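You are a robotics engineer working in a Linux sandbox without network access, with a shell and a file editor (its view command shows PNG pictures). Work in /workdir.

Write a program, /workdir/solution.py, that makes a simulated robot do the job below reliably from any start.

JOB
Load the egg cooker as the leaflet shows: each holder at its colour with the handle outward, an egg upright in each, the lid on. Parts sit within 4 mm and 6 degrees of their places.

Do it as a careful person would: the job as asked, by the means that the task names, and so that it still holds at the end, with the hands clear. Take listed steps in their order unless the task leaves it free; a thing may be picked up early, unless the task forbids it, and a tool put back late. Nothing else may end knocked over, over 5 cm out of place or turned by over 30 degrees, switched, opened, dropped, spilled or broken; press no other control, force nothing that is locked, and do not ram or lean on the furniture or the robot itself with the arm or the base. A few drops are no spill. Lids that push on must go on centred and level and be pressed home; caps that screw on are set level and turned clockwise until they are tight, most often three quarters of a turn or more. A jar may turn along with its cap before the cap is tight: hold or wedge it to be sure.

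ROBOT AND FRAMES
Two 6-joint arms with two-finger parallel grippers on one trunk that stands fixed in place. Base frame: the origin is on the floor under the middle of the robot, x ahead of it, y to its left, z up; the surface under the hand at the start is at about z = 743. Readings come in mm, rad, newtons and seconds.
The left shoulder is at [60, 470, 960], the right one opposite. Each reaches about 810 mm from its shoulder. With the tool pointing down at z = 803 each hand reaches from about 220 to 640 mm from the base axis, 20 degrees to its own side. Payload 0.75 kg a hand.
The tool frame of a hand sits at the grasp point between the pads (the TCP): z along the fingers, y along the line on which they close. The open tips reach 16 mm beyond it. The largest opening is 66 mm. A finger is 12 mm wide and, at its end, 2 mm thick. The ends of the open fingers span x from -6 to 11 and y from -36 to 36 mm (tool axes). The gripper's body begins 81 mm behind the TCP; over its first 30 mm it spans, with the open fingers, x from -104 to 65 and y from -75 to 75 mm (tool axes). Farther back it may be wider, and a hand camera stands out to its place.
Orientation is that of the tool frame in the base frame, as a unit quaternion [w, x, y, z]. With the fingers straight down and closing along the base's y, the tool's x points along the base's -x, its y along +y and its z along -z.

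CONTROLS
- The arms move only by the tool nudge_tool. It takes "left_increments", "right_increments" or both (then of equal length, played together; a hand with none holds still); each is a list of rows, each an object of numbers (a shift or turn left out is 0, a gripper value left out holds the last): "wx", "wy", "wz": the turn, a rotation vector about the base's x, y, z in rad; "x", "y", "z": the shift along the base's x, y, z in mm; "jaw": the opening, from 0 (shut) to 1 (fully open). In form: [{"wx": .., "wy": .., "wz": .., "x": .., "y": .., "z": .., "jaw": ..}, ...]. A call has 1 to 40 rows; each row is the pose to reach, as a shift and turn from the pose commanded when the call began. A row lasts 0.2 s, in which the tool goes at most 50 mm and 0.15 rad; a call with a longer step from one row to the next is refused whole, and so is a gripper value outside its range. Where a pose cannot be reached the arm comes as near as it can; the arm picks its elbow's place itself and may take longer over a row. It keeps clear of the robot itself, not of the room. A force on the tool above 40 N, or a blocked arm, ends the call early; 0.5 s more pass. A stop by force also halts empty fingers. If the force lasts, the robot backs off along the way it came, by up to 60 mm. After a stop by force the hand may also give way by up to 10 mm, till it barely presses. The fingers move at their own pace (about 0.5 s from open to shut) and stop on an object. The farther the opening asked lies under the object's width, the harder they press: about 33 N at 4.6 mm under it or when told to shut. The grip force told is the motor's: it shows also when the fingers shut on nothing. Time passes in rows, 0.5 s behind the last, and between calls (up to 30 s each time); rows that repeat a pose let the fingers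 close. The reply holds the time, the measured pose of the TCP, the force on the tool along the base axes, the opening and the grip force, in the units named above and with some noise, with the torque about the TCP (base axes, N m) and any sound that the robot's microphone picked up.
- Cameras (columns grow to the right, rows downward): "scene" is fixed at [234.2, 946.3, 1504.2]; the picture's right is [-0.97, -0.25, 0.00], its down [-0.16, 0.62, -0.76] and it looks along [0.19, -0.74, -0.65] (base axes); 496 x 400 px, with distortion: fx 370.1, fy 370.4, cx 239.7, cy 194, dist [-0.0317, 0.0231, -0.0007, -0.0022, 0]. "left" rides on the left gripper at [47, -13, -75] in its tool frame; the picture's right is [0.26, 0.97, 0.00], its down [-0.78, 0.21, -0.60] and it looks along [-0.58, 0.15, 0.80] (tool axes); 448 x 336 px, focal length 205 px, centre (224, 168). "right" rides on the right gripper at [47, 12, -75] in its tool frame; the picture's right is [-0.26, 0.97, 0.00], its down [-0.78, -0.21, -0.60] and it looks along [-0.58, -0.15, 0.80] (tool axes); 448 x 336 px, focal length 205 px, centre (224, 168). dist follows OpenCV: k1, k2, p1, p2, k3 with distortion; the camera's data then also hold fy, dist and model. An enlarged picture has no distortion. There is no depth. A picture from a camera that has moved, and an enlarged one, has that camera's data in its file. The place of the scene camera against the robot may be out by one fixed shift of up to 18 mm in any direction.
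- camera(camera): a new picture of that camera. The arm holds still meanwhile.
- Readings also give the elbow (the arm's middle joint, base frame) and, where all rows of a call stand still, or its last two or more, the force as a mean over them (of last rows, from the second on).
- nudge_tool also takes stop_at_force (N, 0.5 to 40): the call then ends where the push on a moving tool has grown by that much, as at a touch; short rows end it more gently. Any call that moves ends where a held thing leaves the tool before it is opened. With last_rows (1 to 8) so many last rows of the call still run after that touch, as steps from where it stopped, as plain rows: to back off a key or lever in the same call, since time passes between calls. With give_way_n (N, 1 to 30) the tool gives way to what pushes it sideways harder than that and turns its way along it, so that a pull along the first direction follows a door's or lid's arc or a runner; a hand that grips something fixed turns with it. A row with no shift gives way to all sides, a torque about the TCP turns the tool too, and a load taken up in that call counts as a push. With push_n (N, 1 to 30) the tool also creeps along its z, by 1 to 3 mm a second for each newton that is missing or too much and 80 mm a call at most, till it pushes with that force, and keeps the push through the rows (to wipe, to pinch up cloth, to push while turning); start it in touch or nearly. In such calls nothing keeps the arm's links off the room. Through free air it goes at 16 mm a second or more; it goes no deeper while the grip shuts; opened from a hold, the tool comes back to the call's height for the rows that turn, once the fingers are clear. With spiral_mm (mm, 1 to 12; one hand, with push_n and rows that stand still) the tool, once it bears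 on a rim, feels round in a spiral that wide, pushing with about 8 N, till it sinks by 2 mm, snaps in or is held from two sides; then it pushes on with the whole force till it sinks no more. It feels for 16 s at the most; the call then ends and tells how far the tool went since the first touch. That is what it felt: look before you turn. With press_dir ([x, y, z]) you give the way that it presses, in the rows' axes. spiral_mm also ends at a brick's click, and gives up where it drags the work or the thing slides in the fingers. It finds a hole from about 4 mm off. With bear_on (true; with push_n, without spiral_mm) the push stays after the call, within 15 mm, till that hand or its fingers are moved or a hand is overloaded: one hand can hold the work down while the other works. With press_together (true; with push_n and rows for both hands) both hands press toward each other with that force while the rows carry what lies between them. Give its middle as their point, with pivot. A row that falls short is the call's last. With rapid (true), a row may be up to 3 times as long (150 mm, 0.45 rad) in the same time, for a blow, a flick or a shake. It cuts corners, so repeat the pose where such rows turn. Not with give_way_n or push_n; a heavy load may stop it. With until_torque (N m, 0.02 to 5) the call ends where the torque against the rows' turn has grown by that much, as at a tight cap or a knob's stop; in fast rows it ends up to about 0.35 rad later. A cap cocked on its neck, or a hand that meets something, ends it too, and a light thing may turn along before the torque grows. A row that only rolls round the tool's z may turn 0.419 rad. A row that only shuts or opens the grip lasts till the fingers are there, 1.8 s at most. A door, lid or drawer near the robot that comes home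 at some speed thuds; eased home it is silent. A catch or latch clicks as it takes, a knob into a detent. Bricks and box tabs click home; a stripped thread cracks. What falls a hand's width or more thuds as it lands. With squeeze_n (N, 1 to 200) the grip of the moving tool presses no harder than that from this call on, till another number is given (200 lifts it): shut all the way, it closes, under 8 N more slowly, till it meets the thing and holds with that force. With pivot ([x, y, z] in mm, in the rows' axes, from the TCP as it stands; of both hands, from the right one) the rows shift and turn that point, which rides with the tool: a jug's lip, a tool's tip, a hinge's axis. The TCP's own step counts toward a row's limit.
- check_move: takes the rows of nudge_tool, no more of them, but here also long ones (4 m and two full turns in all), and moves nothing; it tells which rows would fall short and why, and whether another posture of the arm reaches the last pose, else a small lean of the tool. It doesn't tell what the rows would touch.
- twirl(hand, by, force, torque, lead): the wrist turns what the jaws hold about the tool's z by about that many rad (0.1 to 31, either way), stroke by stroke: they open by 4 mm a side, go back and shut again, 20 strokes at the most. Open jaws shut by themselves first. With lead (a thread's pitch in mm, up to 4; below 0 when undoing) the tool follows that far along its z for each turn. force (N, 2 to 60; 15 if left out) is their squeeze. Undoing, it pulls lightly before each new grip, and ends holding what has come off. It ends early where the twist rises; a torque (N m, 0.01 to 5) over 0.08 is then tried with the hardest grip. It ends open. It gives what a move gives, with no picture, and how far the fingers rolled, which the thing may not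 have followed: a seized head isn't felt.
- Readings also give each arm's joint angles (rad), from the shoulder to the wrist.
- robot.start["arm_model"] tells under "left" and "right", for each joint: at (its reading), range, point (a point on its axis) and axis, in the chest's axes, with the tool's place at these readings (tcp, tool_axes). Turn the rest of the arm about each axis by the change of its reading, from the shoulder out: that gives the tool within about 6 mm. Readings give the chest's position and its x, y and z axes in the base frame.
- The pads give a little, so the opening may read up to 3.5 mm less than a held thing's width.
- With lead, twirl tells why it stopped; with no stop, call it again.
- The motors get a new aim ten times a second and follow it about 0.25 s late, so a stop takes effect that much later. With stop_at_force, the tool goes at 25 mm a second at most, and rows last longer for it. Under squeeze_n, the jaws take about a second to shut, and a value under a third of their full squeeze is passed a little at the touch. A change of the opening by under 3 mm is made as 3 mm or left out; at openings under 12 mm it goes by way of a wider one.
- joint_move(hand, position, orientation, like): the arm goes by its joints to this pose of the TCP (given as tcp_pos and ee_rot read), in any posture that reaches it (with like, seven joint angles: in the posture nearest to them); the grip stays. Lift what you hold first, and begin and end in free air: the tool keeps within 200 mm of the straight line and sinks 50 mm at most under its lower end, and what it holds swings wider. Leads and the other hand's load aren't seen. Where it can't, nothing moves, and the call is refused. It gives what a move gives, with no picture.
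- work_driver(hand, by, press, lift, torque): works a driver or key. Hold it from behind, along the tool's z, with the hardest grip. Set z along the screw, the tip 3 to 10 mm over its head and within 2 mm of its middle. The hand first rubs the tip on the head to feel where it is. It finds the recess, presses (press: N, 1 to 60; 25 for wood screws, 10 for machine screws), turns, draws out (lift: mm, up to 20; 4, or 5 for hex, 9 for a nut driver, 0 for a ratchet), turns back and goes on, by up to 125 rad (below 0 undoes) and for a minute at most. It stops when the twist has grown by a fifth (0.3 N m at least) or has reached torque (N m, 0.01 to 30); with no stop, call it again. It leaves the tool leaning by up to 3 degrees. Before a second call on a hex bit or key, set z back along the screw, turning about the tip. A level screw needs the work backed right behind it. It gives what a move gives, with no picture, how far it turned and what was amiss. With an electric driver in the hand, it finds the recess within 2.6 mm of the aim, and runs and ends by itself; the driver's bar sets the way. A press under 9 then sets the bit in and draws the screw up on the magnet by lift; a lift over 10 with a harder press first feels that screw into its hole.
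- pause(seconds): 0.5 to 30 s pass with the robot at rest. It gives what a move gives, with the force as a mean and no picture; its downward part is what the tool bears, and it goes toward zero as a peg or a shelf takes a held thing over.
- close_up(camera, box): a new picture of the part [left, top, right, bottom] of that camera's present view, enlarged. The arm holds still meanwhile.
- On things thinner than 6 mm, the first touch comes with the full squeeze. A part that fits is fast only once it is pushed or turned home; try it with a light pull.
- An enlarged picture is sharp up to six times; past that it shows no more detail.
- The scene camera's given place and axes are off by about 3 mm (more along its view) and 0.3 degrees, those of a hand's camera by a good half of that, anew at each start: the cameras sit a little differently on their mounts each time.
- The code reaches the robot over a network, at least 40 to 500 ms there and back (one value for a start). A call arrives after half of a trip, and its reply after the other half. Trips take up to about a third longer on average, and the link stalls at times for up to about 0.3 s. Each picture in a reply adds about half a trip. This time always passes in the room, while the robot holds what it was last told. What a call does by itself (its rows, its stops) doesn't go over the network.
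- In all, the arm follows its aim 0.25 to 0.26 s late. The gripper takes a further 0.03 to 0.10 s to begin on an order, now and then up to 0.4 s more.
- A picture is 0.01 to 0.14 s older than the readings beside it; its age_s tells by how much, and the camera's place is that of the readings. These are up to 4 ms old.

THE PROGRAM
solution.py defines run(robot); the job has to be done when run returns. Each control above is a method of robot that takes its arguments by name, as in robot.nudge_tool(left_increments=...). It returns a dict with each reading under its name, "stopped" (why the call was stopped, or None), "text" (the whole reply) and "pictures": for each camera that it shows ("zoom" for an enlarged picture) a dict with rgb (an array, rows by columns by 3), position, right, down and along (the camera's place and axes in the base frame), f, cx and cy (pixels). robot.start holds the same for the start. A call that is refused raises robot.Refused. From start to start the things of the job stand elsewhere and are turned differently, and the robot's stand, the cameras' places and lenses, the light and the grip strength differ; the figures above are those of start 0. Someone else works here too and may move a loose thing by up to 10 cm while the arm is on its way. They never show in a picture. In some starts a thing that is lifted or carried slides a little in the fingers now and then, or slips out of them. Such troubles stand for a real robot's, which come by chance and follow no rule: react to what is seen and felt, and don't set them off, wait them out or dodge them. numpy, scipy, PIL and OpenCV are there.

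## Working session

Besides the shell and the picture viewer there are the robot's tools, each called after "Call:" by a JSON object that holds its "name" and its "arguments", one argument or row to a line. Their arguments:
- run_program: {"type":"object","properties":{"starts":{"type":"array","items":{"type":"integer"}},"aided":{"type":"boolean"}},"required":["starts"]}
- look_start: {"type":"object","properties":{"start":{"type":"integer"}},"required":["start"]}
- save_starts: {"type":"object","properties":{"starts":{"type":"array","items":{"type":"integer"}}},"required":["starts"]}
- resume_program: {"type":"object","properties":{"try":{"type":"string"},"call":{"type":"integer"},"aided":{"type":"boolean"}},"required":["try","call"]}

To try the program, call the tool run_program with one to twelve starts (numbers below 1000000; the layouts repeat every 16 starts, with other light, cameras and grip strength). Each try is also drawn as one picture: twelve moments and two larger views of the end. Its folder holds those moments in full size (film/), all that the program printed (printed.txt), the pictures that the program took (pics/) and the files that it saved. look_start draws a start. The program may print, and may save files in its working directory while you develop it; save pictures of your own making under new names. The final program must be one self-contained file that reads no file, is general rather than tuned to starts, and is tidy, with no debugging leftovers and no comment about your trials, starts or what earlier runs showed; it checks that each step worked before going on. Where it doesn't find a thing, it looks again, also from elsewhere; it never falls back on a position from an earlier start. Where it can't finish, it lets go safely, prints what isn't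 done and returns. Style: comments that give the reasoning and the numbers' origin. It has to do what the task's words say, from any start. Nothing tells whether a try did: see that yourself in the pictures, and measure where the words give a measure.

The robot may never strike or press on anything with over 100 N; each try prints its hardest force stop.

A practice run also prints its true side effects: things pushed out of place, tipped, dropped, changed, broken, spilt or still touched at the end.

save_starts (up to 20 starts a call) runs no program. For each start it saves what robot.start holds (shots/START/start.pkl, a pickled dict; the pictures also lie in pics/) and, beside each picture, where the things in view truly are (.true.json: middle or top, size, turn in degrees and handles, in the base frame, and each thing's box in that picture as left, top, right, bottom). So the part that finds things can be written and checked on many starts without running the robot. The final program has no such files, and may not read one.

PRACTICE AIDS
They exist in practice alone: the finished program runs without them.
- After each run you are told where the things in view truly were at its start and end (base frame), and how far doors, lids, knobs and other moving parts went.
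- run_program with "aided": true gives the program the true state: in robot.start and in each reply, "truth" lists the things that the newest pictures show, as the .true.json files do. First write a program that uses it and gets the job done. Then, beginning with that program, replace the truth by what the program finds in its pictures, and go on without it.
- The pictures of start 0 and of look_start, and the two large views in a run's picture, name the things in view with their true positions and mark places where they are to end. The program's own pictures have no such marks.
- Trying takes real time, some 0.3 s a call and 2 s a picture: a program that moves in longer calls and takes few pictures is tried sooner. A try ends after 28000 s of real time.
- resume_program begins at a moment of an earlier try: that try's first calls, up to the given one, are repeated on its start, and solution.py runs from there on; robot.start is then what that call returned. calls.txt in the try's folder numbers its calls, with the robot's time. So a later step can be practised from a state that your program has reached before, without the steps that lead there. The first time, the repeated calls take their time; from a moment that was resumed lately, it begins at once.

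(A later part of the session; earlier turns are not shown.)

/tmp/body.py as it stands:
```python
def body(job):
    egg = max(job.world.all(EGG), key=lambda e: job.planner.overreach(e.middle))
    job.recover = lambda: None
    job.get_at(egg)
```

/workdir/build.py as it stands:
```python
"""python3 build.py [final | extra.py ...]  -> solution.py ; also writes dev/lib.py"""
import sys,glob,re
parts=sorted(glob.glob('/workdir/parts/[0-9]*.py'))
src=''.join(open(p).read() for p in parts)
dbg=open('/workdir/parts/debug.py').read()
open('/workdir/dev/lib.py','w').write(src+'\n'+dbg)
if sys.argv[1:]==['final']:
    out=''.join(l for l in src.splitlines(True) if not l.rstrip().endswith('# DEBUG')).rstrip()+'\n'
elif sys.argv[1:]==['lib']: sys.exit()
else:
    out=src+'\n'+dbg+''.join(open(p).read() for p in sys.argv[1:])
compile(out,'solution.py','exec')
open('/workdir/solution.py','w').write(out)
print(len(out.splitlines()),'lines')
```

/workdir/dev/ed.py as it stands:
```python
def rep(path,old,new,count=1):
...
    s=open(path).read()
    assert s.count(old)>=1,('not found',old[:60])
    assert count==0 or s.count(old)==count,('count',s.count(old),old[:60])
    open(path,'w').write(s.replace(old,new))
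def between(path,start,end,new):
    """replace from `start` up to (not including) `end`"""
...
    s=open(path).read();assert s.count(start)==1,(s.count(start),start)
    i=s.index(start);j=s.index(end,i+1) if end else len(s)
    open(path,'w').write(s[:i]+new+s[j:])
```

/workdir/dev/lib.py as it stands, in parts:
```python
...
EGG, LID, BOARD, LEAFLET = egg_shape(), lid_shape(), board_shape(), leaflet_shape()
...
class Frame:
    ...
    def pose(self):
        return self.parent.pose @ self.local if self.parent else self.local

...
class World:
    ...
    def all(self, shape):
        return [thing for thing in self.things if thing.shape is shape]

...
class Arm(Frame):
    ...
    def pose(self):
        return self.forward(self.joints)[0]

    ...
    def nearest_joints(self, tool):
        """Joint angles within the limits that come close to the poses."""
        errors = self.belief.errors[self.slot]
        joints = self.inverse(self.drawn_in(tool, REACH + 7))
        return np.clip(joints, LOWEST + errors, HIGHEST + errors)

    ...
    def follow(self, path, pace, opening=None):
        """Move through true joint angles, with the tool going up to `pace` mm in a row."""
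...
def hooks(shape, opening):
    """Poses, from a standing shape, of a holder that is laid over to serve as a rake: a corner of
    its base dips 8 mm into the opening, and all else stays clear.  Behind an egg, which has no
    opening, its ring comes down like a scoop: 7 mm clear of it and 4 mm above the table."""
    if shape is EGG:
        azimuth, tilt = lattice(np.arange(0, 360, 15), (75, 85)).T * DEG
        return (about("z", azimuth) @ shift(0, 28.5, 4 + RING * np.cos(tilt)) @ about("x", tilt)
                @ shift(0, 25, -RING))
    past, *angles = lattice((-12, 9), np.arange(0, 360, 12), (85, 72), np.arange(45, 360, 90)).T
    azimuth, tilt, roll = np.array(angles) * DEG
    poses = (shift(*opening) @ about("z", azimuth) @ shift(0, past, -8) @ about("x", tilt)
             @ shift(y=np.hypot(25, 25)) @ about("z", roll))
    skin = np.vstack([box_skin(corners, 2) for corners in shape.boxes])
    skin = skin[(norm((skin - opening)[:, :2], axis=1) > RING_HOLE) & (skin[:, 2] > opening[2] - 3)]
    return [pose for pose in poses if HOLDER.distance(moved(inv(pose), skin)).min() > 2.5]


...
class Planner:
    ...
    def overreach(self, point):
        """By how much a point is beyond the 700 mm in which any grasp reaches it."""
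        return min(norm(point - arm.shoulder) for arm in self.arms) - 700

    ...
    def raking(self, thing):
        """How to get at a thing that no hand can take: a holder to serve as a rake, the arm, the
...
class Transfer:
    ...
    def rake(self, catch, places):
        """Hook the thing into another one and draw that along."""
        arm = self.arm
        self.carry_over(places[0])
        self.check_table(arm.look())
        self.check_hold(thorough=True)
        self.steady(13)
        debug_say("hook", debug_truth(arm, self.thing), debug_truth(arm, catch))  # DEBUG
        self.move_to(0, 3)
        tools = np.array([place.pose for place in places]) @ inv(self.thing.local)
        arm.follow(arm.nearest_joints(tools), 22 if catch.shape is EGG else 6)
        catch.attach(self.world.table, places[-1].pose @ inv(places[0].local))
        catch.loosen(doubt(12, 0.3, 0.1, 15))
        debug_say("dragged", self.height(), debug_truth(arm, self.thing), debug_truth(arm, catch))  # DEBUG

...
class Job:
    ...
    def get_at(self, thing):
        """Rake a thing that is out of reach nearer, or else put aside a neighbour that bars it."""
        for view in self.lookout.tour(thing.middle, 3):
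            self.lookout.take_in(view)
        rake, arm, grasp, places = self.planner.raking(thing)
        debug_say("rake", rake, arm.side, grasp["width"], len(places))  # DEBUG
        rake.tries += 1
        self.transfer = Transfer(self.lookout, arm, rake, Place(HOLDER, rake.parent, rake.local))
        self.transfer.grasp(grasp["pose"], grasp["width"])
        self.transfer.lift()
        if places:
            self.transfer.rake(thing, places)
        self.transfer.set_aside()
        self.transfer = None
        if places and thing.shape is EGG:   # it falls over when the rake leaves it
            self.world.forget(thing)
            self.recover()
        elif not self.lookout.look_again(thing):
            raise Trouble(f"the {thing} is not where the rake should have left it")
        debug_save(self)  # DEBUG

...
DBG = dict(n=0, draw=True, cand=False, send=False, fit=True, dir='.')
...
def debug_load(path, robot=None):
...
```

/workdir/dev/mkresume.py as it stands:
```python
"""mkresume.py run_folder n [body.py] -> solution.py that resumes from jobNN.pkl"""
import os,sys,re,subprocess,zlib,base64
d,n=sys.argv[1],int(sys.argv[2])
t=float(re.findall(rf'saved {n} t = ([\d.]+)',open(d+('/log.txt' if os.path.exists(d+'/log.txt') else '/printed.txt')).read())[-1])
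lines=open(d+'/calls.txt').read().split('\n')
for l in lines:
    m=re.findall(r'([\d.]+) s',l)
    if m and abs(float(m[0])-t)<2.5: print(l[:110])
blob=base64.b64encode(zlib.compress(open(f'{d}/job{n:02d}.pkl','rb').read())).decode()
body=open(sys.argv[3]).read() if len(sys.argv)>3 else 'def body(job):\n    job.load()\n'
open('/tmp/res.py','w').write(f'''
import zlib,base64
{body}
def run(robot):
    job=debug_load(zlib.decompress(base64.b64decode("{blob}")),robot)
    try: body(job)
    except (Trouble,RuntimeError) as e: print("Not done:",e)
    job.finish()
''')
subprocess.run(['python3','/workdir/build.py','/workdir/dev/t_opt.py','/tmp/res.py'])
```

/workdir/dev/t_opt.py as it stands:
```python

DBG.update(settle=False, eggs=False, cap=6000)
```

```bash
cd /workdir && grep "saved [5-6] " runs/042_start500007/log.txt; python3 dev/mkresume.py runs/042_start500007 5 /tmp/body.py
```

```text
saved 5 t = 672.1
saved 6 t = 988.9
2416 lines
378 670.3 s nudge_tool
379 670.5 s camera
380 672.1 s nudge_tool
381 672.3 s camera
```

Call:
{"name": "resume_program", "arguments": {
  "try": "042_start500007",
  "call": 381,
  "aided": true
}}

```text
start 500007: the program crashed; ended at 765 s after 53 calls; force stops 0; side effects: none; picture: runs/043_start500007/film.png
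truly, at the start (base frame, mm): element guard middle [433.0, 506.0, 767.0], turned 128.0 degrees; holder grid middle [815.0, 517.0, 776.0], turned -91.0 degrees; red egg holder middle [664.0, -88.0, 807.0], turned 68.0 degrees; brown egg middle [575.0, -168.0, 784.0], turned -93.0 degrees; yellow egg holder middle [465.0, 49.0, 807.0], turned 20.0 degrees; brown egg middle [527.0, -335.0, 778.0], turned 171.0 degrees; green egg holder middle [572.0, 75.0, 807.0], turned 85.0 degrees; brown egg middle [640.0, -172.0, 784.0], turned -93.0 degrees; blue egg holder middle [406.0, -34.0, 807.0], turned 173.0 degrees; brown egg middle [597.0, -324.0, 778.0], turned -124.0 degrees; white egg holder middle [754.0, 103.0, 807.0], turned -74.0 degrees; brown egg middle [706.0, -175.0, 784.0], turned -93.0 degrees; black egg holder middle [553.0, -20.0, 807.0], turned -117.0 degrees; brown egg middle [785.0, -164.0, 778.0], turned 15.0 degrees; cooker lid middle [577.0, 767.0, 766.0], turned 51.0 degrees
truly, at the end (base frame, mm): element guard middle [600.0, 254.0, 797.0], turned 87.0 degrees; holder grid middle [599.0, 253.0, 818.0], turned -93.0 degrees; red egg holder middle [287.0, 21.0, 807.0], turned 0.0 degrees; brown egg middle [575.0, -168.0, 784.0], turned -93.0 degrees; yellow egg holder middle [465.0, 49.0, 807.0], turned 20.0 degrees; brown egg middle [527.0, -335.0, 778.0], turned 171.0 degrees; green egg holder middle [572.0, 75.0, 807.0], turned 85.0 degrees; brown egg middle [640.0, -172.0, 784.0], turned -93.0 degrees; blue egg holder middle [406.0, -34.0, 807.0], turned 173.0 degrees; brown egg middle [597.0, -324.0, 778.0], turned -124.0 degrees; white egg holder middle [754.0, 103.0, 807.0], turned -74.0 degrees; brown egg middle [706.0, -175.0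, 784.0], turned -93.0 degrees; black egg holder middle [553.0, -20.0, 807.0], turned -117.0 degrees; brown egg middle [785.0, -164.0, 778.0], turned 15.0 degrees; cooker lid middle [577.0, 767.0, 766.0], turned 51.0 degrees; egg board middle [639.0, -205.0, 760.0], turned -93.0 degrees
Traceback (most recent call last):
  File "solution.py", line 2414, in run
    try: body(job)
         ~~~~^^^^^
  File "solution.py", line 2410, in body
    job.get_at(egg)
    ~~~~~~~~~~^^^^^
  File "solution.py", line 2202, in get_at
    debug_save(self)  # DEBUG
    ~~~~~~~~~~^^^^^^
  File "solution.py", line 2370, in debug_save
    pickle.dump((enc(job, memo), memo), open(f"job{DBG['saved']:02d}.pkl", 'wb'))
    ~~~~~~~~~~~^^^^^^^^^^^^^^^^^^^^^^^^^^^^^^^^^^^^^^^^^^^^^^^^^^^^^^^^^^^^^^^^^^
AttributeError: Can't get local object 'body.<locals>.<lambda>'
```

```bash
cd /workdir && export OMP_NUM_THREADS=1 && sed -i 's/(75, 85)).T \* DEG/(66, 74)).T * DEG/' parts/6_plan.py && python3 build.py lib && cd dev && cat > /tmp/t.py <<'E'
import sys;sys.path.insert(0,'/workdir/dev')
from lib import *
import lib
DBG.update(screen=True)
job=debug_load('/workdir/runs/042_start500007/job05.pkl')
egg = max(job.world.all(EGG), key=lambda e: job.planner.overreach(e.middle))
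rake,arm,g,places=job.planner.raking(egg)
print(len(places),places and (places[0].pose[:3,2]*100,places[-1].pose[:3,3]-places[0].pose[:3,3]))
E
python3 /tmp/t.py; cd ..; cat > /tmp/body.py <<'E'
def body(job):
    egg = max(job.world.all(EGG), key=lambda e: job.planner.overreach(e.middle))
    Job.recover = lambda self: None
    job.get_at(egg)
E
python3 dev/mkresume.py runs/042_start500007 5 /tmp/body.py | tail -1
```

```text
[0] raking blue holder 17.059701699165625
[0] raking yellow holder 17.059701699165625
[0] raking black holder 17.059701699165625
[0] raking red holder 17.059701699165625
[0] raking white holder 17.059701699165625
[0] raking green holder 17.059701699165625
2 (array([-48.7, -77.3,  40.7]), array([-16. , -25.4,  -0. ]))
381 672.3 s camera
```

```bash
cd /workdir && cat > /tmp/body.py <<'E'
def body(job):
    for egg in sorted(job.world.all(EGG), key=lambda e: job.planner.overreach(e.middle))[-2:]:
        job.get_at(egg)
E
python3 dev/mkresume.py runs/042_start50002 0 /tmp/body.py | tail -1
```

```text
62 172.3 s camera
```

Call:
{"name": "resume_program", "arguments": {
  "try": "042_start50002",
  "call": 62,
  "aided": true
}}

```text
start 50002: the program ran to its end; ended at 961 s after 368 calls; force stops 0; side effects: none; picture: runs/044_start50002/film.png
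truly, at the start (base frame, mm): element guard middle [410.0, 389.0, 765.0], turned 1.0 degrees; holder grid middle [830.0, 373.0, 774.0], turned -94.0 degrees; red egg holder middle [660.0, -241.0, 805.0], turned 75.0 degrees; brown egg middle [568.0, -329.0, 783.0], turned -94.0 degrees; yellow egg holder middle [446.0, -43.0, 805.0], turned 114.0 degrees; brown egg middle [564.0, -395.0, 783.0], turned -94.0 degrees; green egg holder middle [669.0, -156.0, 805.0], turned 97.0 degrees; brown egg middle [634.0, -334.0, 783.0], turned -94.0 degrees; blue egg holder middle [474.0, -275.0, 805.0], turned -109.0 degrees; brown egg middle [630.0, -400.0, 783.0], turned -94.0 degrees; white egg holder middle [543.0, -86.0, 805.0], turned -95.0 degrees; brown egg middle [821.0, -317.0, 777.0], turned -6.0 degrees; black egg holder middle [522.0, -188.0, 805.0], turned -48.0 degrees; brown egg middle [826.0, -382.0, 777.0], turned 101.0 degrees; cooker lid middle [789.0, 571.0, 764.0], turned 7.0 degrees
truly, at the end (base frame, mm): element guard middle [410.0, 389.0, 765.0], turned 1.0 degrees; holder grid middle [830.0, 373.0, 774.0], turned -94.0 degrees; red egg holder middle [660.0, -241.0, 805.0], turned 75.0 degrees; brown egg middle [568.0, -329.0, 783.0], turned -94.0 degrees; yellow egg holder middle [310.0, -132.0, 805.0], turned 0.0 degrees; brown egg middle [564.0, -395.0, 783.0], turned -94.0 degrees; green egg holder middle [669.0, -156.0, 805.0], turned 97.0 degrees; brown egg middle [634.0, -334.0, 783.0], turned -94.0 degrees; blue egg holder middle [309.0, 18.0, 805.0], turned 1.0 degrees; brown egg middle [630.0, -400.0, 783.0], turned -94.0 degrees; white egg holder middle [543.0, -86.0, 805.0], turned -95.0 degrees; brown egg middle [781.0, -316.0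, 770.0], turned -56.0 degrees; black egg holder middle [522.0, -188.0, 805.0], turned -48.0 degrees; brown egg middle [770.0, -370.0, 770.0], turned 115.0 degrees; cooker lid middle [789.0, 571.0, 764.0], turned 7.0 degrees
Not in place: the element guard, the holder grid, the holder for the black mark, the holder for the white mark, the holder for the blue mark, the holder for the green mark, the holder for the yellow mark, the holder for the red mark, the egg for the black mark, the egg for the white mark, the egg for the blue mark, the egg for the green mark, the egg for the yellow mark, the egg for the red mark, the lid
```

```bash
cd /workdir && cat > /tmp/e9.py <<'E'
import sys; sys.path.insert(0,'/workdir/dev')
from ed import *
rep('8_transfer','''        arm.follow(arm.nearest_joints(tools), 22 if''','''        # An egg topples ahead of the ring, which has to keep up with it or it rolls off sideways.
        arm.follow(arm.nearest_joints(tools), 22 if''')
rep('9_job','# it falls over when the rake leaves it','# it lies now, and may have rolled')
E
python3 /tmp/e9.py; python3 build.py dev/t_opt.py
```

```text
2405 lines
```

Call:
{"name": "run_program", "arguments": {
  "starts": [810002,810003,810004,810005,810006,810007,810008,810011,810012,810013]
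}}

```text
start 810002: the program ran to its end; ended at 2332 s after 1100 calls; force stops 0; side effects: none; picture: runs/045_start810002/film.png
truly, at the start (base frame, mm): element guard middle [362.0, 441.0, 760.0], turned 1.0 degrees; holder grid middle [782.0, 425.0, 769.0], turned -94.0 degrees; red egg holder middle [611.0, -190.0, 800.0], turned 75.0 degrees; brown egg middle [520.0, -278.0, 778.0], turned -94.0 degrees; yellow egg holder middle [397.0, 9.0, 800.0], turned 114.0 degrees; brown egg middle [515.0, -343.0, 778.0], turned -94.0 degrees; green egg holder middle [621.0, -104.0, 800.0], turned 97.0 degrees; brown egg middle [586.0, -282.0, 778.0], turned -94.0 degrees; blue egg holder middle [426.0, -223.0, 800.0], turned -109.0 degrees; brown egg middle [581.0, -348.0, 778.0], turned -94.0 degrees; white egg holder middle [494.0, -35.0, 800.0], turned -95.0 degrees; brown egg middle [773.0, -265.0, 772.0], turned -6.0 degrees; black egg holder middle [474.0, -136.0, 800.0], turned -48.0 degrees; brown egg middle [778.0, -331.0, 772.0], turned 101.0 degrees; cooker lid middle [741.0, 623.0, 759.0], turned 7.0 degrees
truly, at the end (base frame, mm): element guard middle [553.0, 145.0, 790.0], turned 88.0 degrees; holder grid middle [553.0, 144.0, 811.0], turned -92.0 degrees; red egg holder middle [512.0, 215.0, 842.0], turned 88.0 degrees; brown egg middle [590.0, 143.0, 819.0], turned -41.0 degrees; yellow egg holder middle [511.0, 145.0, 842.0], turned 89.0 degrees; brown egg middle [588.0, 73.0, 819.0], turned -65.0 degrees; green egg holder middle [509.0, 75.0, 842.0], turned 89.0 degrees; brown egg middle [513.0, 75.0, 819.0], turned -132.0 degrees; blue egg holder middle [597.0, 213.0, 842.0], turned -91.0 degrees; brown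 egg middle [592.0, 213.0, 819.0], turned 15.0 degrees; white egg holder middle [595.0, 143.0, 842.0], turned -92.0 degrees; brown egg middle [517.0, 215.0, 819.0], turned -132.0 degrees; black egg holder middle [593.0, 73.0, 842.0], turned -92.0 degrees; brown egg middle [515.0, 145.0, 819.0], turned 63.0 degrees; cooker lid middle [552.0, 146.0, 863.0], turned -92.0 degrees
The egg cooker is loaded.

start 810003: the program ran to its end; ended at 2027 s after 1035 calls; force stops 0; side effects: none; picture: runs/045_start810003/film.png
truly, at the start (base frame, mm): element guard middle [297.0, 335.0, 749.0], turned -110.0 degrees; holder grid middle [538.0, 449.0, 758.0], turned -111.0 degrees; red egg holder middle [623.0, -192.0, 789.0], turned 96.0 degrees; brown egg middle [569.0, -289.0, 767.0], turned -79.0 degrees; yellow egg holder middle [357.0, 8.0, 789.0], turned -179.0 degrees; brown egg middle [399.0, -338.0, 761.0], turned -95.0 degrees; green egg holder middle [607.0, -84.0, 789.0], turned 77.0 degrees; brown egg middle [633.0, -276.0, 767.0], turned -79.0 degrees; blue egg holder middle [338.0, -83.0, 789.0], turned 152.0 degrees; brown egg middle [646.0, -340.0, 767.0], turned -79.0 degrees; white egg holder middle [612.0, 5.0, 789.0], turned -170.0 degrees; brown egg middle [698.0, -263.0, 767.0], turned -79.0 degrees; black egg holder middle [465.0, -51.0, 789.0], turned -163.0 degrees; brown egg middle [711.0, -327.0, 767.0], turned -79.0 degrees; cooker lid middle [579.0, 662.0, 748.0], turned 13.0 degrees
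truly, at the end (base frame, mm): element guard middle [502.0, 164.0, 779.0], turned -82.0 degrees; holder grid middle [502.0, 165.0, 800.0], turned 99.0 degrees; red egg holder middle [448.0, 226.0, 831.0], turned 98.0 degrees; brown egg middle [540.0, 171.0, 808.0], turned -5.0 degrees; yellow egg holder middle [459.0, 157.0, 831.0], turned 99.0 degrees; brown egg middle [550.0, 100.0, 808.0], turned -48.0 degrees; green egg holder middle [471.0, 88.0, 831.0], turned 98.0 degrees; brown egg middle [475.0, 89.0, 808.0], turned -136.0 degrees; blue egg holder middle [535.0, 240.0, 831.0], turned -82.0 degrees; brown egg middle [531.0, 239.0, 808.0], turned 75.0 degrees; white egg holder middle [544.0, 172.0, 831.0], turned -82.0 degrees; brown egg middle [453.0, 227.0, 808.0], turned 180.0 degrees; black egg holder middle [555.0, 101.0, 831.0], turned -81.0 degrees; brown egg middle [464.0, 158.0, 808.0], turned -132.0 degrees; cooker lid middle [502.0, 164.0, 852.0], turned -82.0 degrees
The egg cooker is loaded.

start 810004: the program ran to its end; ended at 2056 s after 1071 calls; force stops 0; side effects: none; picture: runs/045_start810004/film.png
truly, at the start (base frame, mm): element guard middle [458.0, 383.0, 756.0], turned 16.0 degrees; holder grid middle [691.0, 413.0, 765.0], turned -70.0 degrees; red egg holder middle [629.0, -208.0, 796.0], turned 98.0 degrees; brown egg middle [534.0, -316.0, 773.0], turned -82.0 degrees; yellow egg holder middle [391.0, -81.0, 796.0], turned 145.0 degrees; brown egg middle [643.0, -453.0, 767.0], turned 69.0 degrees; green egg holder middle [521.0, -107.0, 796.0], turned -54.0 degrees; brown egg middle [599.0, -306.0, 773.0], turned -82.0 degrees; blue egg holder middle [506.0, -233.0, 796.0], turned 119.0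 degrees; brown egg middle [609.0, -372.0, 773.0], turned -82.0 degrees; white egg holder middle [626.0, -65.0, 796.0], turned -84.0 degrees; brown egg middle [665.0, -297.0, 773.0], turned -82.0 degrees; black egg holder middle [389.0, -190.0, 796.0], turned 78.0 degrees; brown egg middle [783.0, -377.0, 767.0], turned -17.0 degrees; cooker lid middle [454.0, 615.0, 755.0], turned 30.0 degrees; egg board middle [604.0, -339.0, 749.0], turned -82.0 degrees
truly, at the end (base frame, mm): element guard middle [518.0, 106.0, 786.0], turned -79.0 degrees; holder grid middle [518.0, 106.0, 807.0], turned -79.0 degrees; red egg holder middle [462.0, 166.0, 838.0], turned 102.0 degrees; brown egg middle [570.0, 44.0, 815.0], turned -31.0 degrees; yellow egg holder middle [477.0, 97.0, 838.0], turned 101.0 degrees; brown egg middle [495.0, 30.0, 815.0], turned 41.0 degrees; green egg holder middle [490.0, 29.0, 838.0], turned 101.0 degrees; brown egg middle [543.0, 182.0, 815.0], turned 63.0 degrees; blue egg holder middle [547.0, 183.0, 838.0], turned -78.0 degrees; brown egg middle [556.0, 113.0, 815.0], turned -19.0 degrees; white egg holder middle [560.0, 114.0, 838.0], turned -79.0 degrees; brown egg middle [481.0, 98.0, 815.0], turned -129.0 degrees; black egg holder middle [575.0, 45.0, 838.0], turned -79.0 degrees; brown egg middle [467.0, 167.0, 815.0], turned -66.0 degrees; cooker lid middle [519.0, 105.0, 859.0], turned -79.0 degrees
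The egg cooker is loaded.

start 810005: the program ran to its end; ended at 2320 s after 1150 calls; force stops 0; side effects: none; picture: runs/045_start810005/film.png
truly, at the start (base frame, mm): element guard middle [394.0, 415.0, 759.0], turned 84.0 degrees; holder grid middle [784.0, 405.0, 768.0], turned 21.0 degrees; red egg holder middle [563.0, -200.0, 799.0], turned 80.0 degrees; brown egg middle [369.0, -207.0, 771.0], turned -80.0 degrees; yellow egg holder middle [385.0, -75.0, 799.0], turned 104.0 degrees; brown egg middle [444.0, -275.0, 771.0], turned 35.0 degrees; green egg holder middle [616.0, -109.0, 799.0], turned -19.0 degrees; brown egg middle [627.0, -308.0, 777.0], turned -75.0 degrees; blue egg holder middle [459.0, -187.0, 799.0], turned 5.0 degrees; brown egg middle [644.0, -372.0, 777.0], turned -75.0 degrees; white egg holder middle [616.0, -24.0, 799.0], turned 88.0 degrees; brown egg middle [690.0, -291.0, 777.0], turned -75.0 degrees; black egg holder middle [350.0, 42.0, 799.0], turned -58.0 degrees; brown egg middle [708.0, -354.0, 777.0], turned -75.0 degrees; cooker lid middle [676.0, 653.0, 758.0], turned -5.0 degrees
truly, at the end (base frame, mm): element guard middle [511.0, 144.0, 789.0], turned 88.0 degrees; holder grid middle [511.0, 146.0, 810.0], turned -92.0 degrees; red egg holder middle [470.0, 217.0, 841.0], turned 89.0 degrees; brown egg middle [547.0, 75.0, 818.0], turned -60.0 degrees; yellow egg holder middle [469.0, 148.0, 841.0], turned 88.0 degrees; brown egg middle [548.0, 144.0, 818.0], turned 116.0 degrees; green egg holder middle [465.0, 76.0, 841.0], turned 89.0 degrees; brown egg middle [551.0, 213.0, 818.0], turned 52.0 degrees; blue egg holder middle [556.0, 213.0, 841.0], turned -91.0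 degrees; brown egg middle [470.0, 76.0, 818.0], turned -120.0 degrees; white egg holder middle [553.0, 144.0, 841.0], turned -92.0 degrees; brown egg middle [473.0, 147.0, 818.0], turned -103.0 degrees; black egg holder middle [551.0, 75.0, 841.0], turned -92.0 degrees; brown egg middle [475.0, 217.0, 818.0], turned -146.0 degrees; cooker lid middle [512.0, 144.0, 862.0], turned -91.0 degrees
Trouble: the left arm cannot reach that pose
The egg cooker is loaded.

start 810006: the program ran to its end; ended at 1936 s after 1057 calls; force stops 0; side effects: none; picture: runs/045_start810006/film.png
truly, at the start (base frame, mm): element guard middle [458.0, 400.0, 764.0], turned -114.0 degrees; holder grid middle [747.0, 425.0, 773.0], turned -158.0 degrees; red egg holder middle [595.0, -194.0, 804.0], turned 101.0 degrees; brown egg middle [547.0, -299.0, 782.0], turned -84.0 degrees; yellow egg holder middle [364.0, 39.0, 804.0], turned -138.0 degrees; brown egg middle [470.0, -420.0, 776.0], turned 153.0 degrees; green egg holder middle [585.0, -119.0, 804.0], turned 94.0 degrees; brown egg middle [613.0, -291.0, 782.0], turned -84.0 degrees; blue egg holder middle [450.0, -252.0, 804.0], turned -92.0 degrees; brown egg middle [631.0, -436.0, 776.0], turned 13.0 degrees; white egg holder middle [617.0, -37.0, 804.0], turned 124.0 degrees; brown egg middle [678.0, -284.0, 782.0], turned -84.0 degrees; black egg holder middle [399.0, -98.0, 804.0], turned -96.0 degrees; brown egg middle [774.0, -363.0, 776.0], turned -60.0 degrees; cooker lid middle [408.0, 620.0, 763.0], turned 0.0 degrees
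truly, at the end (base frame, mm): element guard middle [515.0, 129.0, 794.0], turned 96.0 degrees; holder grid middle [517.0, 129.0, 815.0], turned 95.0 degrees; red egg holder middle [466.0, 195.0, 846.0], turned 96.0 degrees; brown egg middle [555.0, 132.0, 823.0], turned -29.0 degrees; yellow egg holder middle [475.0, 126.0, 846.0], turned 96.0 degrees; brown egg middle [563.0, 62.0, 823.0], turned -172.0 degrees; green egg holder middle [480.0, 55.0, 846.0], turned 96.0 degrees; brown egg middle [485.0, 56.0, 823.0], turned -128.0 degrees; blue egg holder middle [553.0, 202.0, 846.0], turned -84.0 degrees; brown egg middle [548.0, 202.0, 823.0], turned 121.0 degrees; white egg holder middle [560.0, 132.0, 846.0], turned -84.0 degrees; brown egg middle [479.0, 126.0, 823.0], turned -119.0 degrees; black egg holder middle [567.0, 63.0, 846.0], turned -84.0 degrees; brown egg middle [471.0, 196.0, 824.0], turned -136.0 degrees; cooker lid middle [518.0, 130.0, 867.0], turned -85.0 degrees
The egg cooker is loaded.

start 810007: the program ran to its end; ended at 2143 s after 1045 calls; force stops 0; side effects: none; picture: runs/045_start810007/film.png
truly, at the start (base frame, mm): element guard middle [380.0, 459.0, 747.0], turned 128.0 degrees; holder grid middle [762.0, 470.0, 756.0], turned -91.0 degrees; red egg holder middle [611.0, -135.0, 787.0], turned 68.0 degrees; brown egg middle [522.0, -215.0, 765.0], turned -93.0 degrees; yellow egg holder middle [412.0, 2.0, 787.0], turned 20.0 degrees; brown egg middle [474.0, -382.0, 759.0], turned 171.0 degrees; green egg holder middle [519.0, 28.0, 787.0], turned 85.0 degrees; brown egg middle [588.0, -219.0, 765.0], turned -93.0 degrees; blue egg holder middle [353.0, -81.0, 787.0], turned 173.0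 degrees; brown egg middle [544.0, -371.0, 759.0], turned -124.0 degrees; white egg holder middle [702.0, 55.0, 787.0], turned -74.0 degrees; brown egg middle [654.0, -223.0, 765.0], turned -93.0 degrees; black egg holder middle [500.0, -67.0, 787.0], turned -117.0 degrees; brown egg middle [732.0, -212.0, 759.0], turned 15.0 degrees; cooker lid middle [525.0, 720.0, 746.0], turned 51.0 degrees
truly, at the end (base frame, mm): element guard middle [547.0, 206.0, 777.0], turned 87.0 degrees; holder grid middle [545.0, 206.0, 798.0], turned -93.0 degrees; red egg holder middle [505.0, 278.0, 829.0], turned 87.0 degrees; brown egg middle [589.0, 274.0, 806.0], turned 34.0 degrees; yellow egg holder middle [503.0, 208.0, 829.0], turned 87.0 degrees; brown egg middle [579.0, 133.0, 806.0], turned -154.0 degrees; green egg holder middle [498.0, 139.0, 829.0], turned 87.0 degrees; brown egg middle [502.0, 139.0, 806.0], turned -149.0 degrees; blue egg holder middle [594.0, 274.0, 829.0], turned -93.0 degrees; brown egg middle [584.0, 203.0, 806.0], turned -65.0 degrees; white egg holder middle [588.0, 203.0, 829.0], turned -93.0 degrees; brown egg middle [508.0, 208.0, 806.0], turned -162.0 degrees; black egg holder middle [584.0, 132.0, 829.0], turned -93.0 degrees; brown egg middle [510.0, 278.0, 806.0], turned -97.0 degrees; cooker lid middle [549.0, 206.0, 850.0], turned -93.0 degrees
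Trouble: the left arm did not finish its move: stopped in row 19 (left hand): the held thing left the tool; the commanded pose is now the measured one
The egg cooker is loaded.

start 810008: the program ran to its end; ended at 2162 s after 1007 calls; force stops 0; side effects: none; picture: runs/045_start810008/film.png
truly, at the start (base frame, mm): element guard middle [408.0, 433.0, 766.0], turned 0.0 degrees; holder grid middle [718.0, 465.0, 775.0], turned -82.0 degrees; red egg holder middle [581.0, -134.0, 806.0], turned 87.0 degrees; brown egg middle [426.0, -305.0, 777.0], turned -30.0 degrees; yellow egg holder middle [365.0, 98.0, 806.0], turned -80.0 degrees; brown egg middle [515.0, -285.0, 783.0], turned -92.0 degrees; green egg holder middle [463.0, 4.0, 806.0], turned 61.0 degrees; brown egg middle [583.0, -222.0, 783.0], turned -92.0 degrees; blue egg holder middle [327.0, -136.0, 806.0], turned 71.0 degrees; brown egg middle [468.0, -403.0, 777.0], turned 1.0 degrees; white egg holder middle [571.0, -1.0, 806.0], turned -59.0 degrees; brown egg middle [649.0, -225.0, 783.0], turned -92.0 degrees; black egg holder middle [416.0, -101.0, 806.0], turned -96.0 degrees; brown egg middle [647.0, -291.0, 783.0], turned -92.0 degrees; cooker lid middle [517.0, 664.0, 765.0], turned -6.0 degrees
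truly, at the end (base frame, mm): element guard middle [512.0, 204.0, 796.0], turned 89.0 degrees; holder grid middle [511.0, 204.0, 817.0], turned -91.0 degrees; red egg holder middle [470.0, 275.0, 848.0], turned 89.0 degrees; brown egg middle [548.0, 133.0, 825.0], turned -8.0 degrees; yellow egg holder middle [468.0, 205.0, 848.0], turned 89.0 degrees; brown egg middle [551.0, 272.0, 825.0], turned 29.0 degrees; green egg holder middle [468.0, 135.0, 848.0], turned 89.0 degrees; brown egg middle [472.0, 135.0, 825.0], turned -171.0 degrees; blue egg holder middle [555.0, 272.0, 848.0], turned -91.0 degrees; brown egg middle [551.0, 203.0, 825.0], turned 47.0 degrees; white egg holder middle [556.0, 203.0, 848.0], turned -91.0 degrees; brown egg middle [474.0, 275.0, 825.0], turned 150.0 degrees; black egg holder middle [553.0, 133.0, 848.0], turned -91.0 degrees; brown egg middle [472.0, 205.0, 825.0], turned 124.0 degrees; cooker lid middle [513.0, 203.0, 869.0], turned -90.0 degrees
The egg cooker is loaded.

start 810011: the program ran to its end; ended at 2345 s after 1039 calls; force stops 0; side effects: none; picture: runs/045_start810011/film.png
truly, at the start (base frame, mm): element guard middle [350.0, 262.0, 747.0], turned -120.0 degrees; holder grid middle [675.0, 302.0, 756.0], turned -170.0 degrees; red egg holder middle [534.0, -328.0, 787.0], turned 99.0 degrees; brown egg middle [535.0, -436.0, 765.0], turned -90.0 degrees; yellow egg holder middle [294.0, -21.0, 787.0], turned -68.0 degrees; brown egg middle [442.0, -409.0, 759.0], turned -62.0 degrees; green egg holder middle [577.0, -220.0, 787.0], turned 94.0 degrees; brown egg middle [601.0, -436.0, 765.0], turned -90.0 degrees; blue egg holder middle [319.0, -294.0, 787.0], turned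 170.0 degrees; brown egg middle [601.0, -502.0, 765.0], turned -90.0 degrees; white egg holder middle [570.0, -143.0, 787.0], turned -90.0 degrees; brown egg middle [667.0, -436.0, 765.0], turned -90.0 degrees; black egg holder middle [403.0, -208.0, 787.0], turned -69.0 degrees; brown egg middle [667.0, -502.0, 765.0], turned -90.0 degrees; cooker lid middle [554.0, 504.0, 746.0], turned -169.0 degrees
truly, at the end (base frame, mm): element guard middle [500.0, 31.0, 777.0], turned -93.0 degrees; holder grid middle [499.0, 30.0, 798.0], turned 88.0 degrees; red egg holder middle [460.0, 100.0, 829.0], turned 88.0 degrees; brown egg middle [538.0, 28.0, 806.0], turned -73.0 degrees; yellow egg holder middle [456.0, 31.0, 829.0], turned 90.0 degrees; brown egg middle [535.0, -41.0, 806.0], turned -85.0 degrees; green egg holder middle [452.0, -37.0, 829.0], turned 88.0 degrees; brown egg middle [539.0, 99.0, 806.0], turned 7.0 degrees; blue egg holder middle [544.0, 98.0, 829.0], turned -92.0 degrees; brown egg middle [457.0, -37.0, 806.0], turned -127.0 degrees; white egg holder middle [543.0, 28.0, 829.0], turned -92.0 degrees; brown egg middle [460.0, 31.0, 806.0], turned 39.0 degrees; black egg holder middle [540.0, -41.0, 829.0], turned -91.0 degrees; brown egg middle [464.0, 100.0, 806.0], turned 116.0 degrees; cooker lid middle [501.0, 29.0, 850.0], turned 87.0 degrees
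Trouble: the lid is no longer where it was
The egg cooker is loaded.

start 810012: the program ran to its end; ended at 2383 s after 1063 calls; force stops 0; side effects: none; picture: runs/045_start810012/film.png
truly, at the start (base frame, mm): element guard middle [525.0, 432.0, 748.0], turned 159.0 degrees; holder grid middle [745.0, 417.0, 757.0], turned -90.0 degrees; red egg holder middle [589.0, -203.0, 788.0], turned 73.0 degrees; brown egg middle [514.0, -304.0, 766.0], turned -116.0 degrees; yellow egg holder middle [315.0, 135.0, 788.0], turned 2.0 degrees; brown egg middle [485.0, -364.0, 766.0], turned -116.0 degrees; green egg holder middle [531.0, -104.0, 788.0], turned 74.0 degrees; brown egg middle [573.0, -333.0, 766.0], turned -116.0 degrees; blue egg holder middle [509.0, -176.0, 788.0], turned -94.0 degrees; brown egg middle [544.0, -392.0, 766.0], turned -116.0 degrees; white egg holder middle [556.0, -28.0, 788.0], turned -91.0 degrees; brown egg middle [753.0, -293.0, 760.0], turned -44.0 degrees; black egg holder middle [302.0, -30.0, 788.0], turned -29.0 degrees; brown egg middle [604.0, -421.0, 766.0], turned -116.0 degrees; cooker lid middle [551.0, 649.0, 747.0], turned -177.0 degrees; egg board middle [559.0, -363.0, 741.0], turned -116.0 degrees
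truly, at the end (base frame, mm): element guard middle [560.0, 147.0, 778.0], turned 86.0 degrees; holder grid middle [559.0, 146.0, 799.0], turned -94.0 degrees; red egg holder middle [522.0, 218.0, 830.0], turned 86.0 degrees; brown egg middle [598.0, 144.0, 807.0], turned -62.0 degrees; yellow egg holder middle [517.0, 149.0, 830.0], turned 86.0 degrees; brown egg middle [592.0, 73.0, 807.0], turned -111.0 degrees; green egg holder middle [511.0, 79.0, 830.0], turned 86.0 degrees; brown egg middle [516.0, 79.0, 807.0], turned -163.0 degrees; blue egg holder middle [606.0, 212.0, 830.0], turned -95.0 degrees; brown egg middle [602.0, 213.0, 807.0], turned -10.0 degrees; white egg holder middle [602.0, 144.0, 830.0], turned -94.0 degrees; brown egg middle [526.0, 218.0, 807.0], turned -152.0 degrees; black egg holder middle [596.0, 73.0, 830.0], turned -94.0 degrees; brown egg middle [522.0, 149.0, 807.0], turned 124.0 degrees; cooker lid middle [561.0, 147.0, 851.0], turned 86.0 degrees
The egg cooker is loaded.

start 810013: the program ran to its end; ended at 2130 s after 1151 calls; force stops 0; side effects: none; picture: runs/045_start810013/film.png
truly, at the start (base frame, mm): element guard middle [400.0, 402.0, 755.0], turned -16.0 degrees; holder grid middle [769.0, 363.0, 764.0], turned -129.0 degrees; red egg holder middle [568.0, -255.0, 795.0], turned 89.0 degrees; brown egg middle [284.0, -343.0, 767.0], turned -37.0 degrees; yellow egg holder middle [332.0, -19.0, 795.0], turned -2.0 degrees; brown egg middle [317.0, -424.0, 767.0], turned 86.0 degrees; green egg holder middle [626.0, -179.0, 795.0], turned 81.0 degrees; brown egg middle [597.0, -341.0, 773.0], turned -99.0 degrees; blue egg holder middle [450.0, -276.0, 795.0], turned 1.0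 degrees; brown egg middle [559.0, -490.0, 767.0], turned 24.0 degrees; white egg holder middle [590.0, -77.0, 795.0], turned 115.0 degrees; brown egg middle [663.0, -351.0, 773.0], turned -99.0 degrees; black egg holder middle [417.0, -130.0, 795.0], turned -96.0 degrees; brown egg middle [653.0, -416.0, 773.0], turned -99.0 degrees; cooker lid middle [590.0, 638.0, 754.0], turned 158.0 degrees; egg board middle [592.0, -374.0, 748.0], turned -99.0 degrees
truly, at the end (base frame, mm): element guard middle [545.0, 90.0, 785.0], turned 85.0 degrees; holder grid middle [544.0, 91.0, 806.0], turned 85.0 degrees; red egg holder middle [507.0, 162.0, 837.0], turned 85.0 degrees; brown egg middle [577.0, 17.0, 814.0], turned -27.0 degrees; yellow egg holder middle [501.0, 94.0, 837.0], turned 87.0 degrees; brown egg middle [582.0, 87.0, 814.0], turned 132.0 degrees; green egg holder middle [497.0, 25.0, 837.0], turned 85.0 degrees; brown egg middle [501.0, 25.0, 814.0], turned -71.0 degrees; blue egg holder middle [593.0, 156.0, 837.0], turned -95.0 degrees; brown egg middle [588.0, 156.0, 814.0], turned 137.0 degrees; white egg holder middle [587.0, 86.0, 837.0], turned -95.0 degrees; brown egg middle [512.0, 162.0, 814.0], turned 105.0 degrees; black egg holder middle [581.0, 16.0, 837.0], turned -95.0 degrees; brown egg middle [506.0, 94.0, 814.0], turned -113.0 degrees; cooker lid middle [547.0, 90.0, 858.0], turned 85.0 degrees
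The egg cooker is loaded.
```

```bash
cd /workdir && ls && cat build.py && wc -l parts/* && python3 build.py final && awk 'length>100{print FILENAME": "FNR": "length}' solution.py | wc -l && wc -l solution.py
```

```text
build.py
dev
mont.py
parts
parts_v1
parts_v2
parts_v3
parts_v4
parts_v5
parts_v6
pics
runs
shots
solution.py
start0
v
"""python3 build.py [final | extra.py ...]  -> solution.py ; also writes dev/lib.py"""
import sys,glob,re
parts=sorted(glob.glob('/workdir/parts/[0-9]*.py'))
src=''.join(open(p).read() for p in parts)
dbg=open('/workdir/parts/debug.py').read()
open('/workdir/dev/lib.py','w').write(src+'\n'+dbg)
if sys.argv[1:]==['final']:
    out=''.join(l for l in src.splitlines(True) if not l.rstrip().endswith('# DEBUG')).rstrip()+'\n'
elif sys.argv[1:]==['lib']: sys.exit()
else:
    out=src+'\n'+dbg+''.join(open(p).read() for p in sys.argv[1:])
compile(out,'solution.py','exec')
open('/workdir/solution.py','w').write(out)
print(len(out.splitlines()),'lines')
    94 parts/1_geometry.py
   292 parts/2_shapes.py
   211 parts/3_vision.py
   339 parts/4_belief.py
   263 parts/5_arm.py
   381 parts/6_plan.py
   174 parts/7_look.py
   279 parts/8_transfer.py
   255 parts/9_job.py
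   114 parts/debug.py
  2402 total
2251 lines
9
2251 solution.py
```

```bash
cd /workdir && ls runs | tail -15; ls runs/045_start810005; cat dev/brief.sh; cat dev/ed.py
```

```text
042_start50002
042_start60001
042_start60009
043_start500007
044_start50002
045_start810002
045_start810003
045_start810004
045_start810005
045_start810006
045_start810007
045_start810008
045_start810011
045_start810012
045_start810013
calls.txt
film
film.png
fit001.jpg
fit002.jpg
fit003.jpg
fit004.jpg
fit005.jpg
fit006.jpg
fit007.jpg
fit008.jpg
fit009.jpg
fit010.jpg
fit011.jpg
fit012.jpg
fit013.jpg
fit014.jpg
fit015.jpg
fit016.jpg
fit017.jpg
fit018.jpg
fit019.jpg
fit020.jpg
fit021.jpg
fit022.jpg
fit023.jpg
fit024.jpg
fit025.jpg
fit026.jpg
fit027.jpg
fit028.jpg
fit029.jpg
fit030.jpg
fit031.jpg
fit032.jpg
fit033.jpg
fit034.jpg
fit035.jpg
fit036.jpg
fit037.jpg
fit038.jpg
fit039.jpg
fit040.jpg
fit041.jpg
fit042.jpg
fit043.jpg
fit044.jpg
fit045.jpg
fit046.jpg
fit047.jpg
fit048.jpg
fit049.jpg
fit050.jpg
fit051.jpg
fit052.jpg
fit053.jpg
fit054.jpg
fit055.jpg
fit056.jpg
fit057.jpg
fit058.jpg
fit059.jpg
fit060.jpg
fit061.jpg
fit062.jpg
fit063.jpg
fit064.jpg
fit065.jpg
fit066.jpg
fit067.jpg
fit068.jpg
fit069.jpg
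fit070.jpg
fit071.jpg
fit072.jpg
fit073.jpg
fit074.jpg
fit075.jpg
fit076.jpg
fit077.jpg
fit078.jpg
fit079.jpg
fit080.jpg
fit081.jpg
fit082.jpg
fit083.jpg
fit084.jpg
fit085.jpg
fit086.jpg
fit087.jpg
fit088.jpg
fit089.jpg
fit090.jpg
fit091.jpg
fit092.jpg
fit093.jpg
fit094.jpg
fit095.jpg
fit096.jpg
fit097.jpg
fit098.jpg
fit099.jpg
fit100.jpg
fit101.jpg
fit102.jpg
fit103.jpg
fit104.jpg
fit105.jpg
fit106.jpg
fit107.jpg
fit108.jpg
fit109.jpg
fit110.jpg
fit111.jpg
fit112.jpg
fit113.jpg
fit114.jpg
fit115.jpg
fit116.jpg
fit117.jpg
fit118.jpg
fit119.jpg
fit120.jpg
fit121.jpg
fit122.jpg
fit123.jpg
fit124.jpg
fit125.jpg
fit126.jpg
fit127.jpg
fit128.jpg
fit129.jpg
fit130.jpg
fit131.jpg
fit132.jpg
fit133.jpg
fit134.jpg
fit135.jpg
fit136.jpg
fit137.jpg
fit138.jpg
fit139.jpg
fit140.jpg
fit141.jpg
fit142.jpg
fit143.jpg
fit144.jpg
fit145.jpg
fit146.jpg
fit147.jpg
fit148.jpg
fit149.jpg
fit150.jpg
fit151.jpg
fit152.jpg
fit153.jpg
fit154.jpg
fit155.jpg
fit156.jpg
fit157.jpg
fit158.jpg
fit159.jpg
fit160.jpg
fit161.jpg
fit162.jpg
fit163.jpg
fit164.jpg
fit165.jpg
fit166.jpg
fit167.jpg
fit168.jpg
fit169.jpg
fit170.jpg
fit171.jpg
fit172.jpg
fit173.jpg
fit174.jpg
fit175.jpg
fit176.jpg
fit177.jpg
fit178.jpg
fit179.jpg
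fit180.jpg
fit181.jpg
fit182.jpg
fit183.jpg
fit184.jpg
fit185.jpg
fit186.jpg
fit187.jpg
fit188.jpg
fit189.jpg
fit190.jpg
fit191.jpg
fit192.jpg
fit193.jpg
fit194.jpg
fit195.jpg
fit196.jpg
fit197.jpg
fit198.jpg
fit199.jpg
fit200.jpg
fit201.jpg
fit202.jpg
fit203.jpg
fit204.jpg
fit205.jpg
fit206.jpg
fit207.jpg
fit208.jpg
fit209.jpg
fit210.jpg
fit211.jpg
fit212.jpg
fit213.jpg
fit214.jpg
fit215.jpg
fit216.jpg
fit217.jpg
fit218.jpg
fit219.jpg
fit220.jpg
fit221.jpg
fit222.jpg
fit223.jpg
fit224.jpg
fit225.jpg
fit226.jpg
fit227.jpg
fit228.jpg
fit229.jpg
fit230.jpg
fit231.jpg
fit232.jpg
fit233.jpg
fit234.jpg
fit235.jpg
fit236.jpg
fit237.jpg
fit238.jpg
fit239.jpg
fit240.jpg
fit241.jpg
fit242.jpg
fit243.jpg
fit244.jpg
fit245.jpg
fit246.jpg
fit247.jpg
fit248.jpg
fit249.jpg
fit250.jpg
fit251.jpg
fit252.jpg
fit253.jpg
fit254.jpg
fit255.jpg
fit256.jpg
fit257.jpg
fit258.jpg
fit259.jpg
fit260.jpg
fit261.jpg
fit262.jpg
fit263.jpg
fit264.jpg
fit265.jpg
fit266.jpg
fit267.jpg
fit268.jpg
fit269.jpg
fit270.jpg
fit271.jpg
fit272.jpg
fit273.jpg
fit274.jpg
fit275.jpg
fit276.jpg
fit277.jpg
fit278.jpg
fit279.jpg
fit280.jpg
fit281.jpg
fit282.jpg
fit283.jpg
fit284.jpg
fit285.jpg
fit286.jpg
fit287.jpg
fit288.jpg
fit289.jpg
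fit290.jpg
fit291.jpg
fit292.jpg
fit293.jpg
fit294.jpg
fit295.jpg
fit296.jpg
fit297.jpg
fit298.jpg
fit299.jpg
fit300.jpg
fit301.jpg
fit302.jpg
fit303.jpg
fit304.jpg
fit305.jpg
fit306.jpg
fit307.jpg
fit308.jpg
fit309.jpg
fit310.jpg
fit311.jpg
fit312.jpg
fit313.jpg
fit314.jpg
fit315.jpg
fit316.jpg
fit317.jpg
fit318.jpg
fit319.jpg
fit320.jpg
fit321.jpg
fit322.jpg
fit323.jpg
fit324.jpg
fit325.jpg
fit326.jpg
fit327.jpg
fit328.jpg
fit329.jpg
fit330.jpg
fit331.jpg
fit332.jpg
fit333.jpg
fit334.jpg
fit335.jpg
fit336.jpg
fit337.jpg
fit338.jpg
fit339.jpg
fit340.jpg
fit341.jpg
fit342.jpg
fit343.jpg
fit344.jpg
fit345.jpg
fit346.jpg
fit347.jpg
fit348.jpg
fit349.jpg
fit350.jpg
fit351.jpg
fit352.jpg
fit353.jpg
fit354.jpg
fit355.jpg
fit356.jpg
fit357.jpg
fit358.jpg
fit359.jpg
fit360.jpg
fit361.jpg
fit362.jpg
fit363.jpg
fit364.jpg
fit365.jpg
fit366.jpg
fit367.jpg
fit368.jpg
fit369.jpg
fit370.jpg
fit371.jpg
fit372.jpg
fit373.jpg
fit374.jpg
fit375.jpg
fit376.jpg
fit377.jpg
fit378.jpg
fit379.jpg
fit380.jpg
fit381.jpg
job00.pkl
job01.pkl
job02.pkl
job03.pkl
job04.pkl
job05.pkl
job06.pkl
job07.pkl
job08.pkl
job09.pkl
job10.pkl
job11.pkl
job12.pkl
job13.pkl
job14.pkl
job15.pkl
job16.pkl
job17.pkl
job18.pkl
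job19.pkl
job20.pkl
job21.pkl
job22.pkl
job23.pkl
job24.pkl
job25.pkl
job26.pkl
job27.pkl
log.txt
pics
printed.txt
solution.py
#!/bin/bash
grep -v "fit#\| down \|hover\|press\|bend\|before rel\|saved\|put costs\|in hand\|review\|closed" $1/log.txt | cut -c1-${2:-170}
def rep(path,old,new,count=1):
    path='/workdir/parts/'+path.removesuffix('.py')+'.py' if not path.startswith('/') else path
    s=open(path).read()
    assert s.count(old)>=1,('not found',old[:60])
    assert count==0 or s.count(old)==count,('count',s.count(old),old[:60])
    open(path,'w').write(s.replace(old,new))
def between(path,start,end,new):
    """replace from `start` up to (not including) `end`"""
    path='/workdir/parts/'+path.removesuffix('.py')+'.py' if not path.startswith('/') else path
    s=open(path).read();assert s.count(start)==1,(s.count(start),start)
    i=s.index(start);j=s.index(end,i+1) if end else len(s)
    open(path,'w').write(s[:i]+new+s[j:])
```

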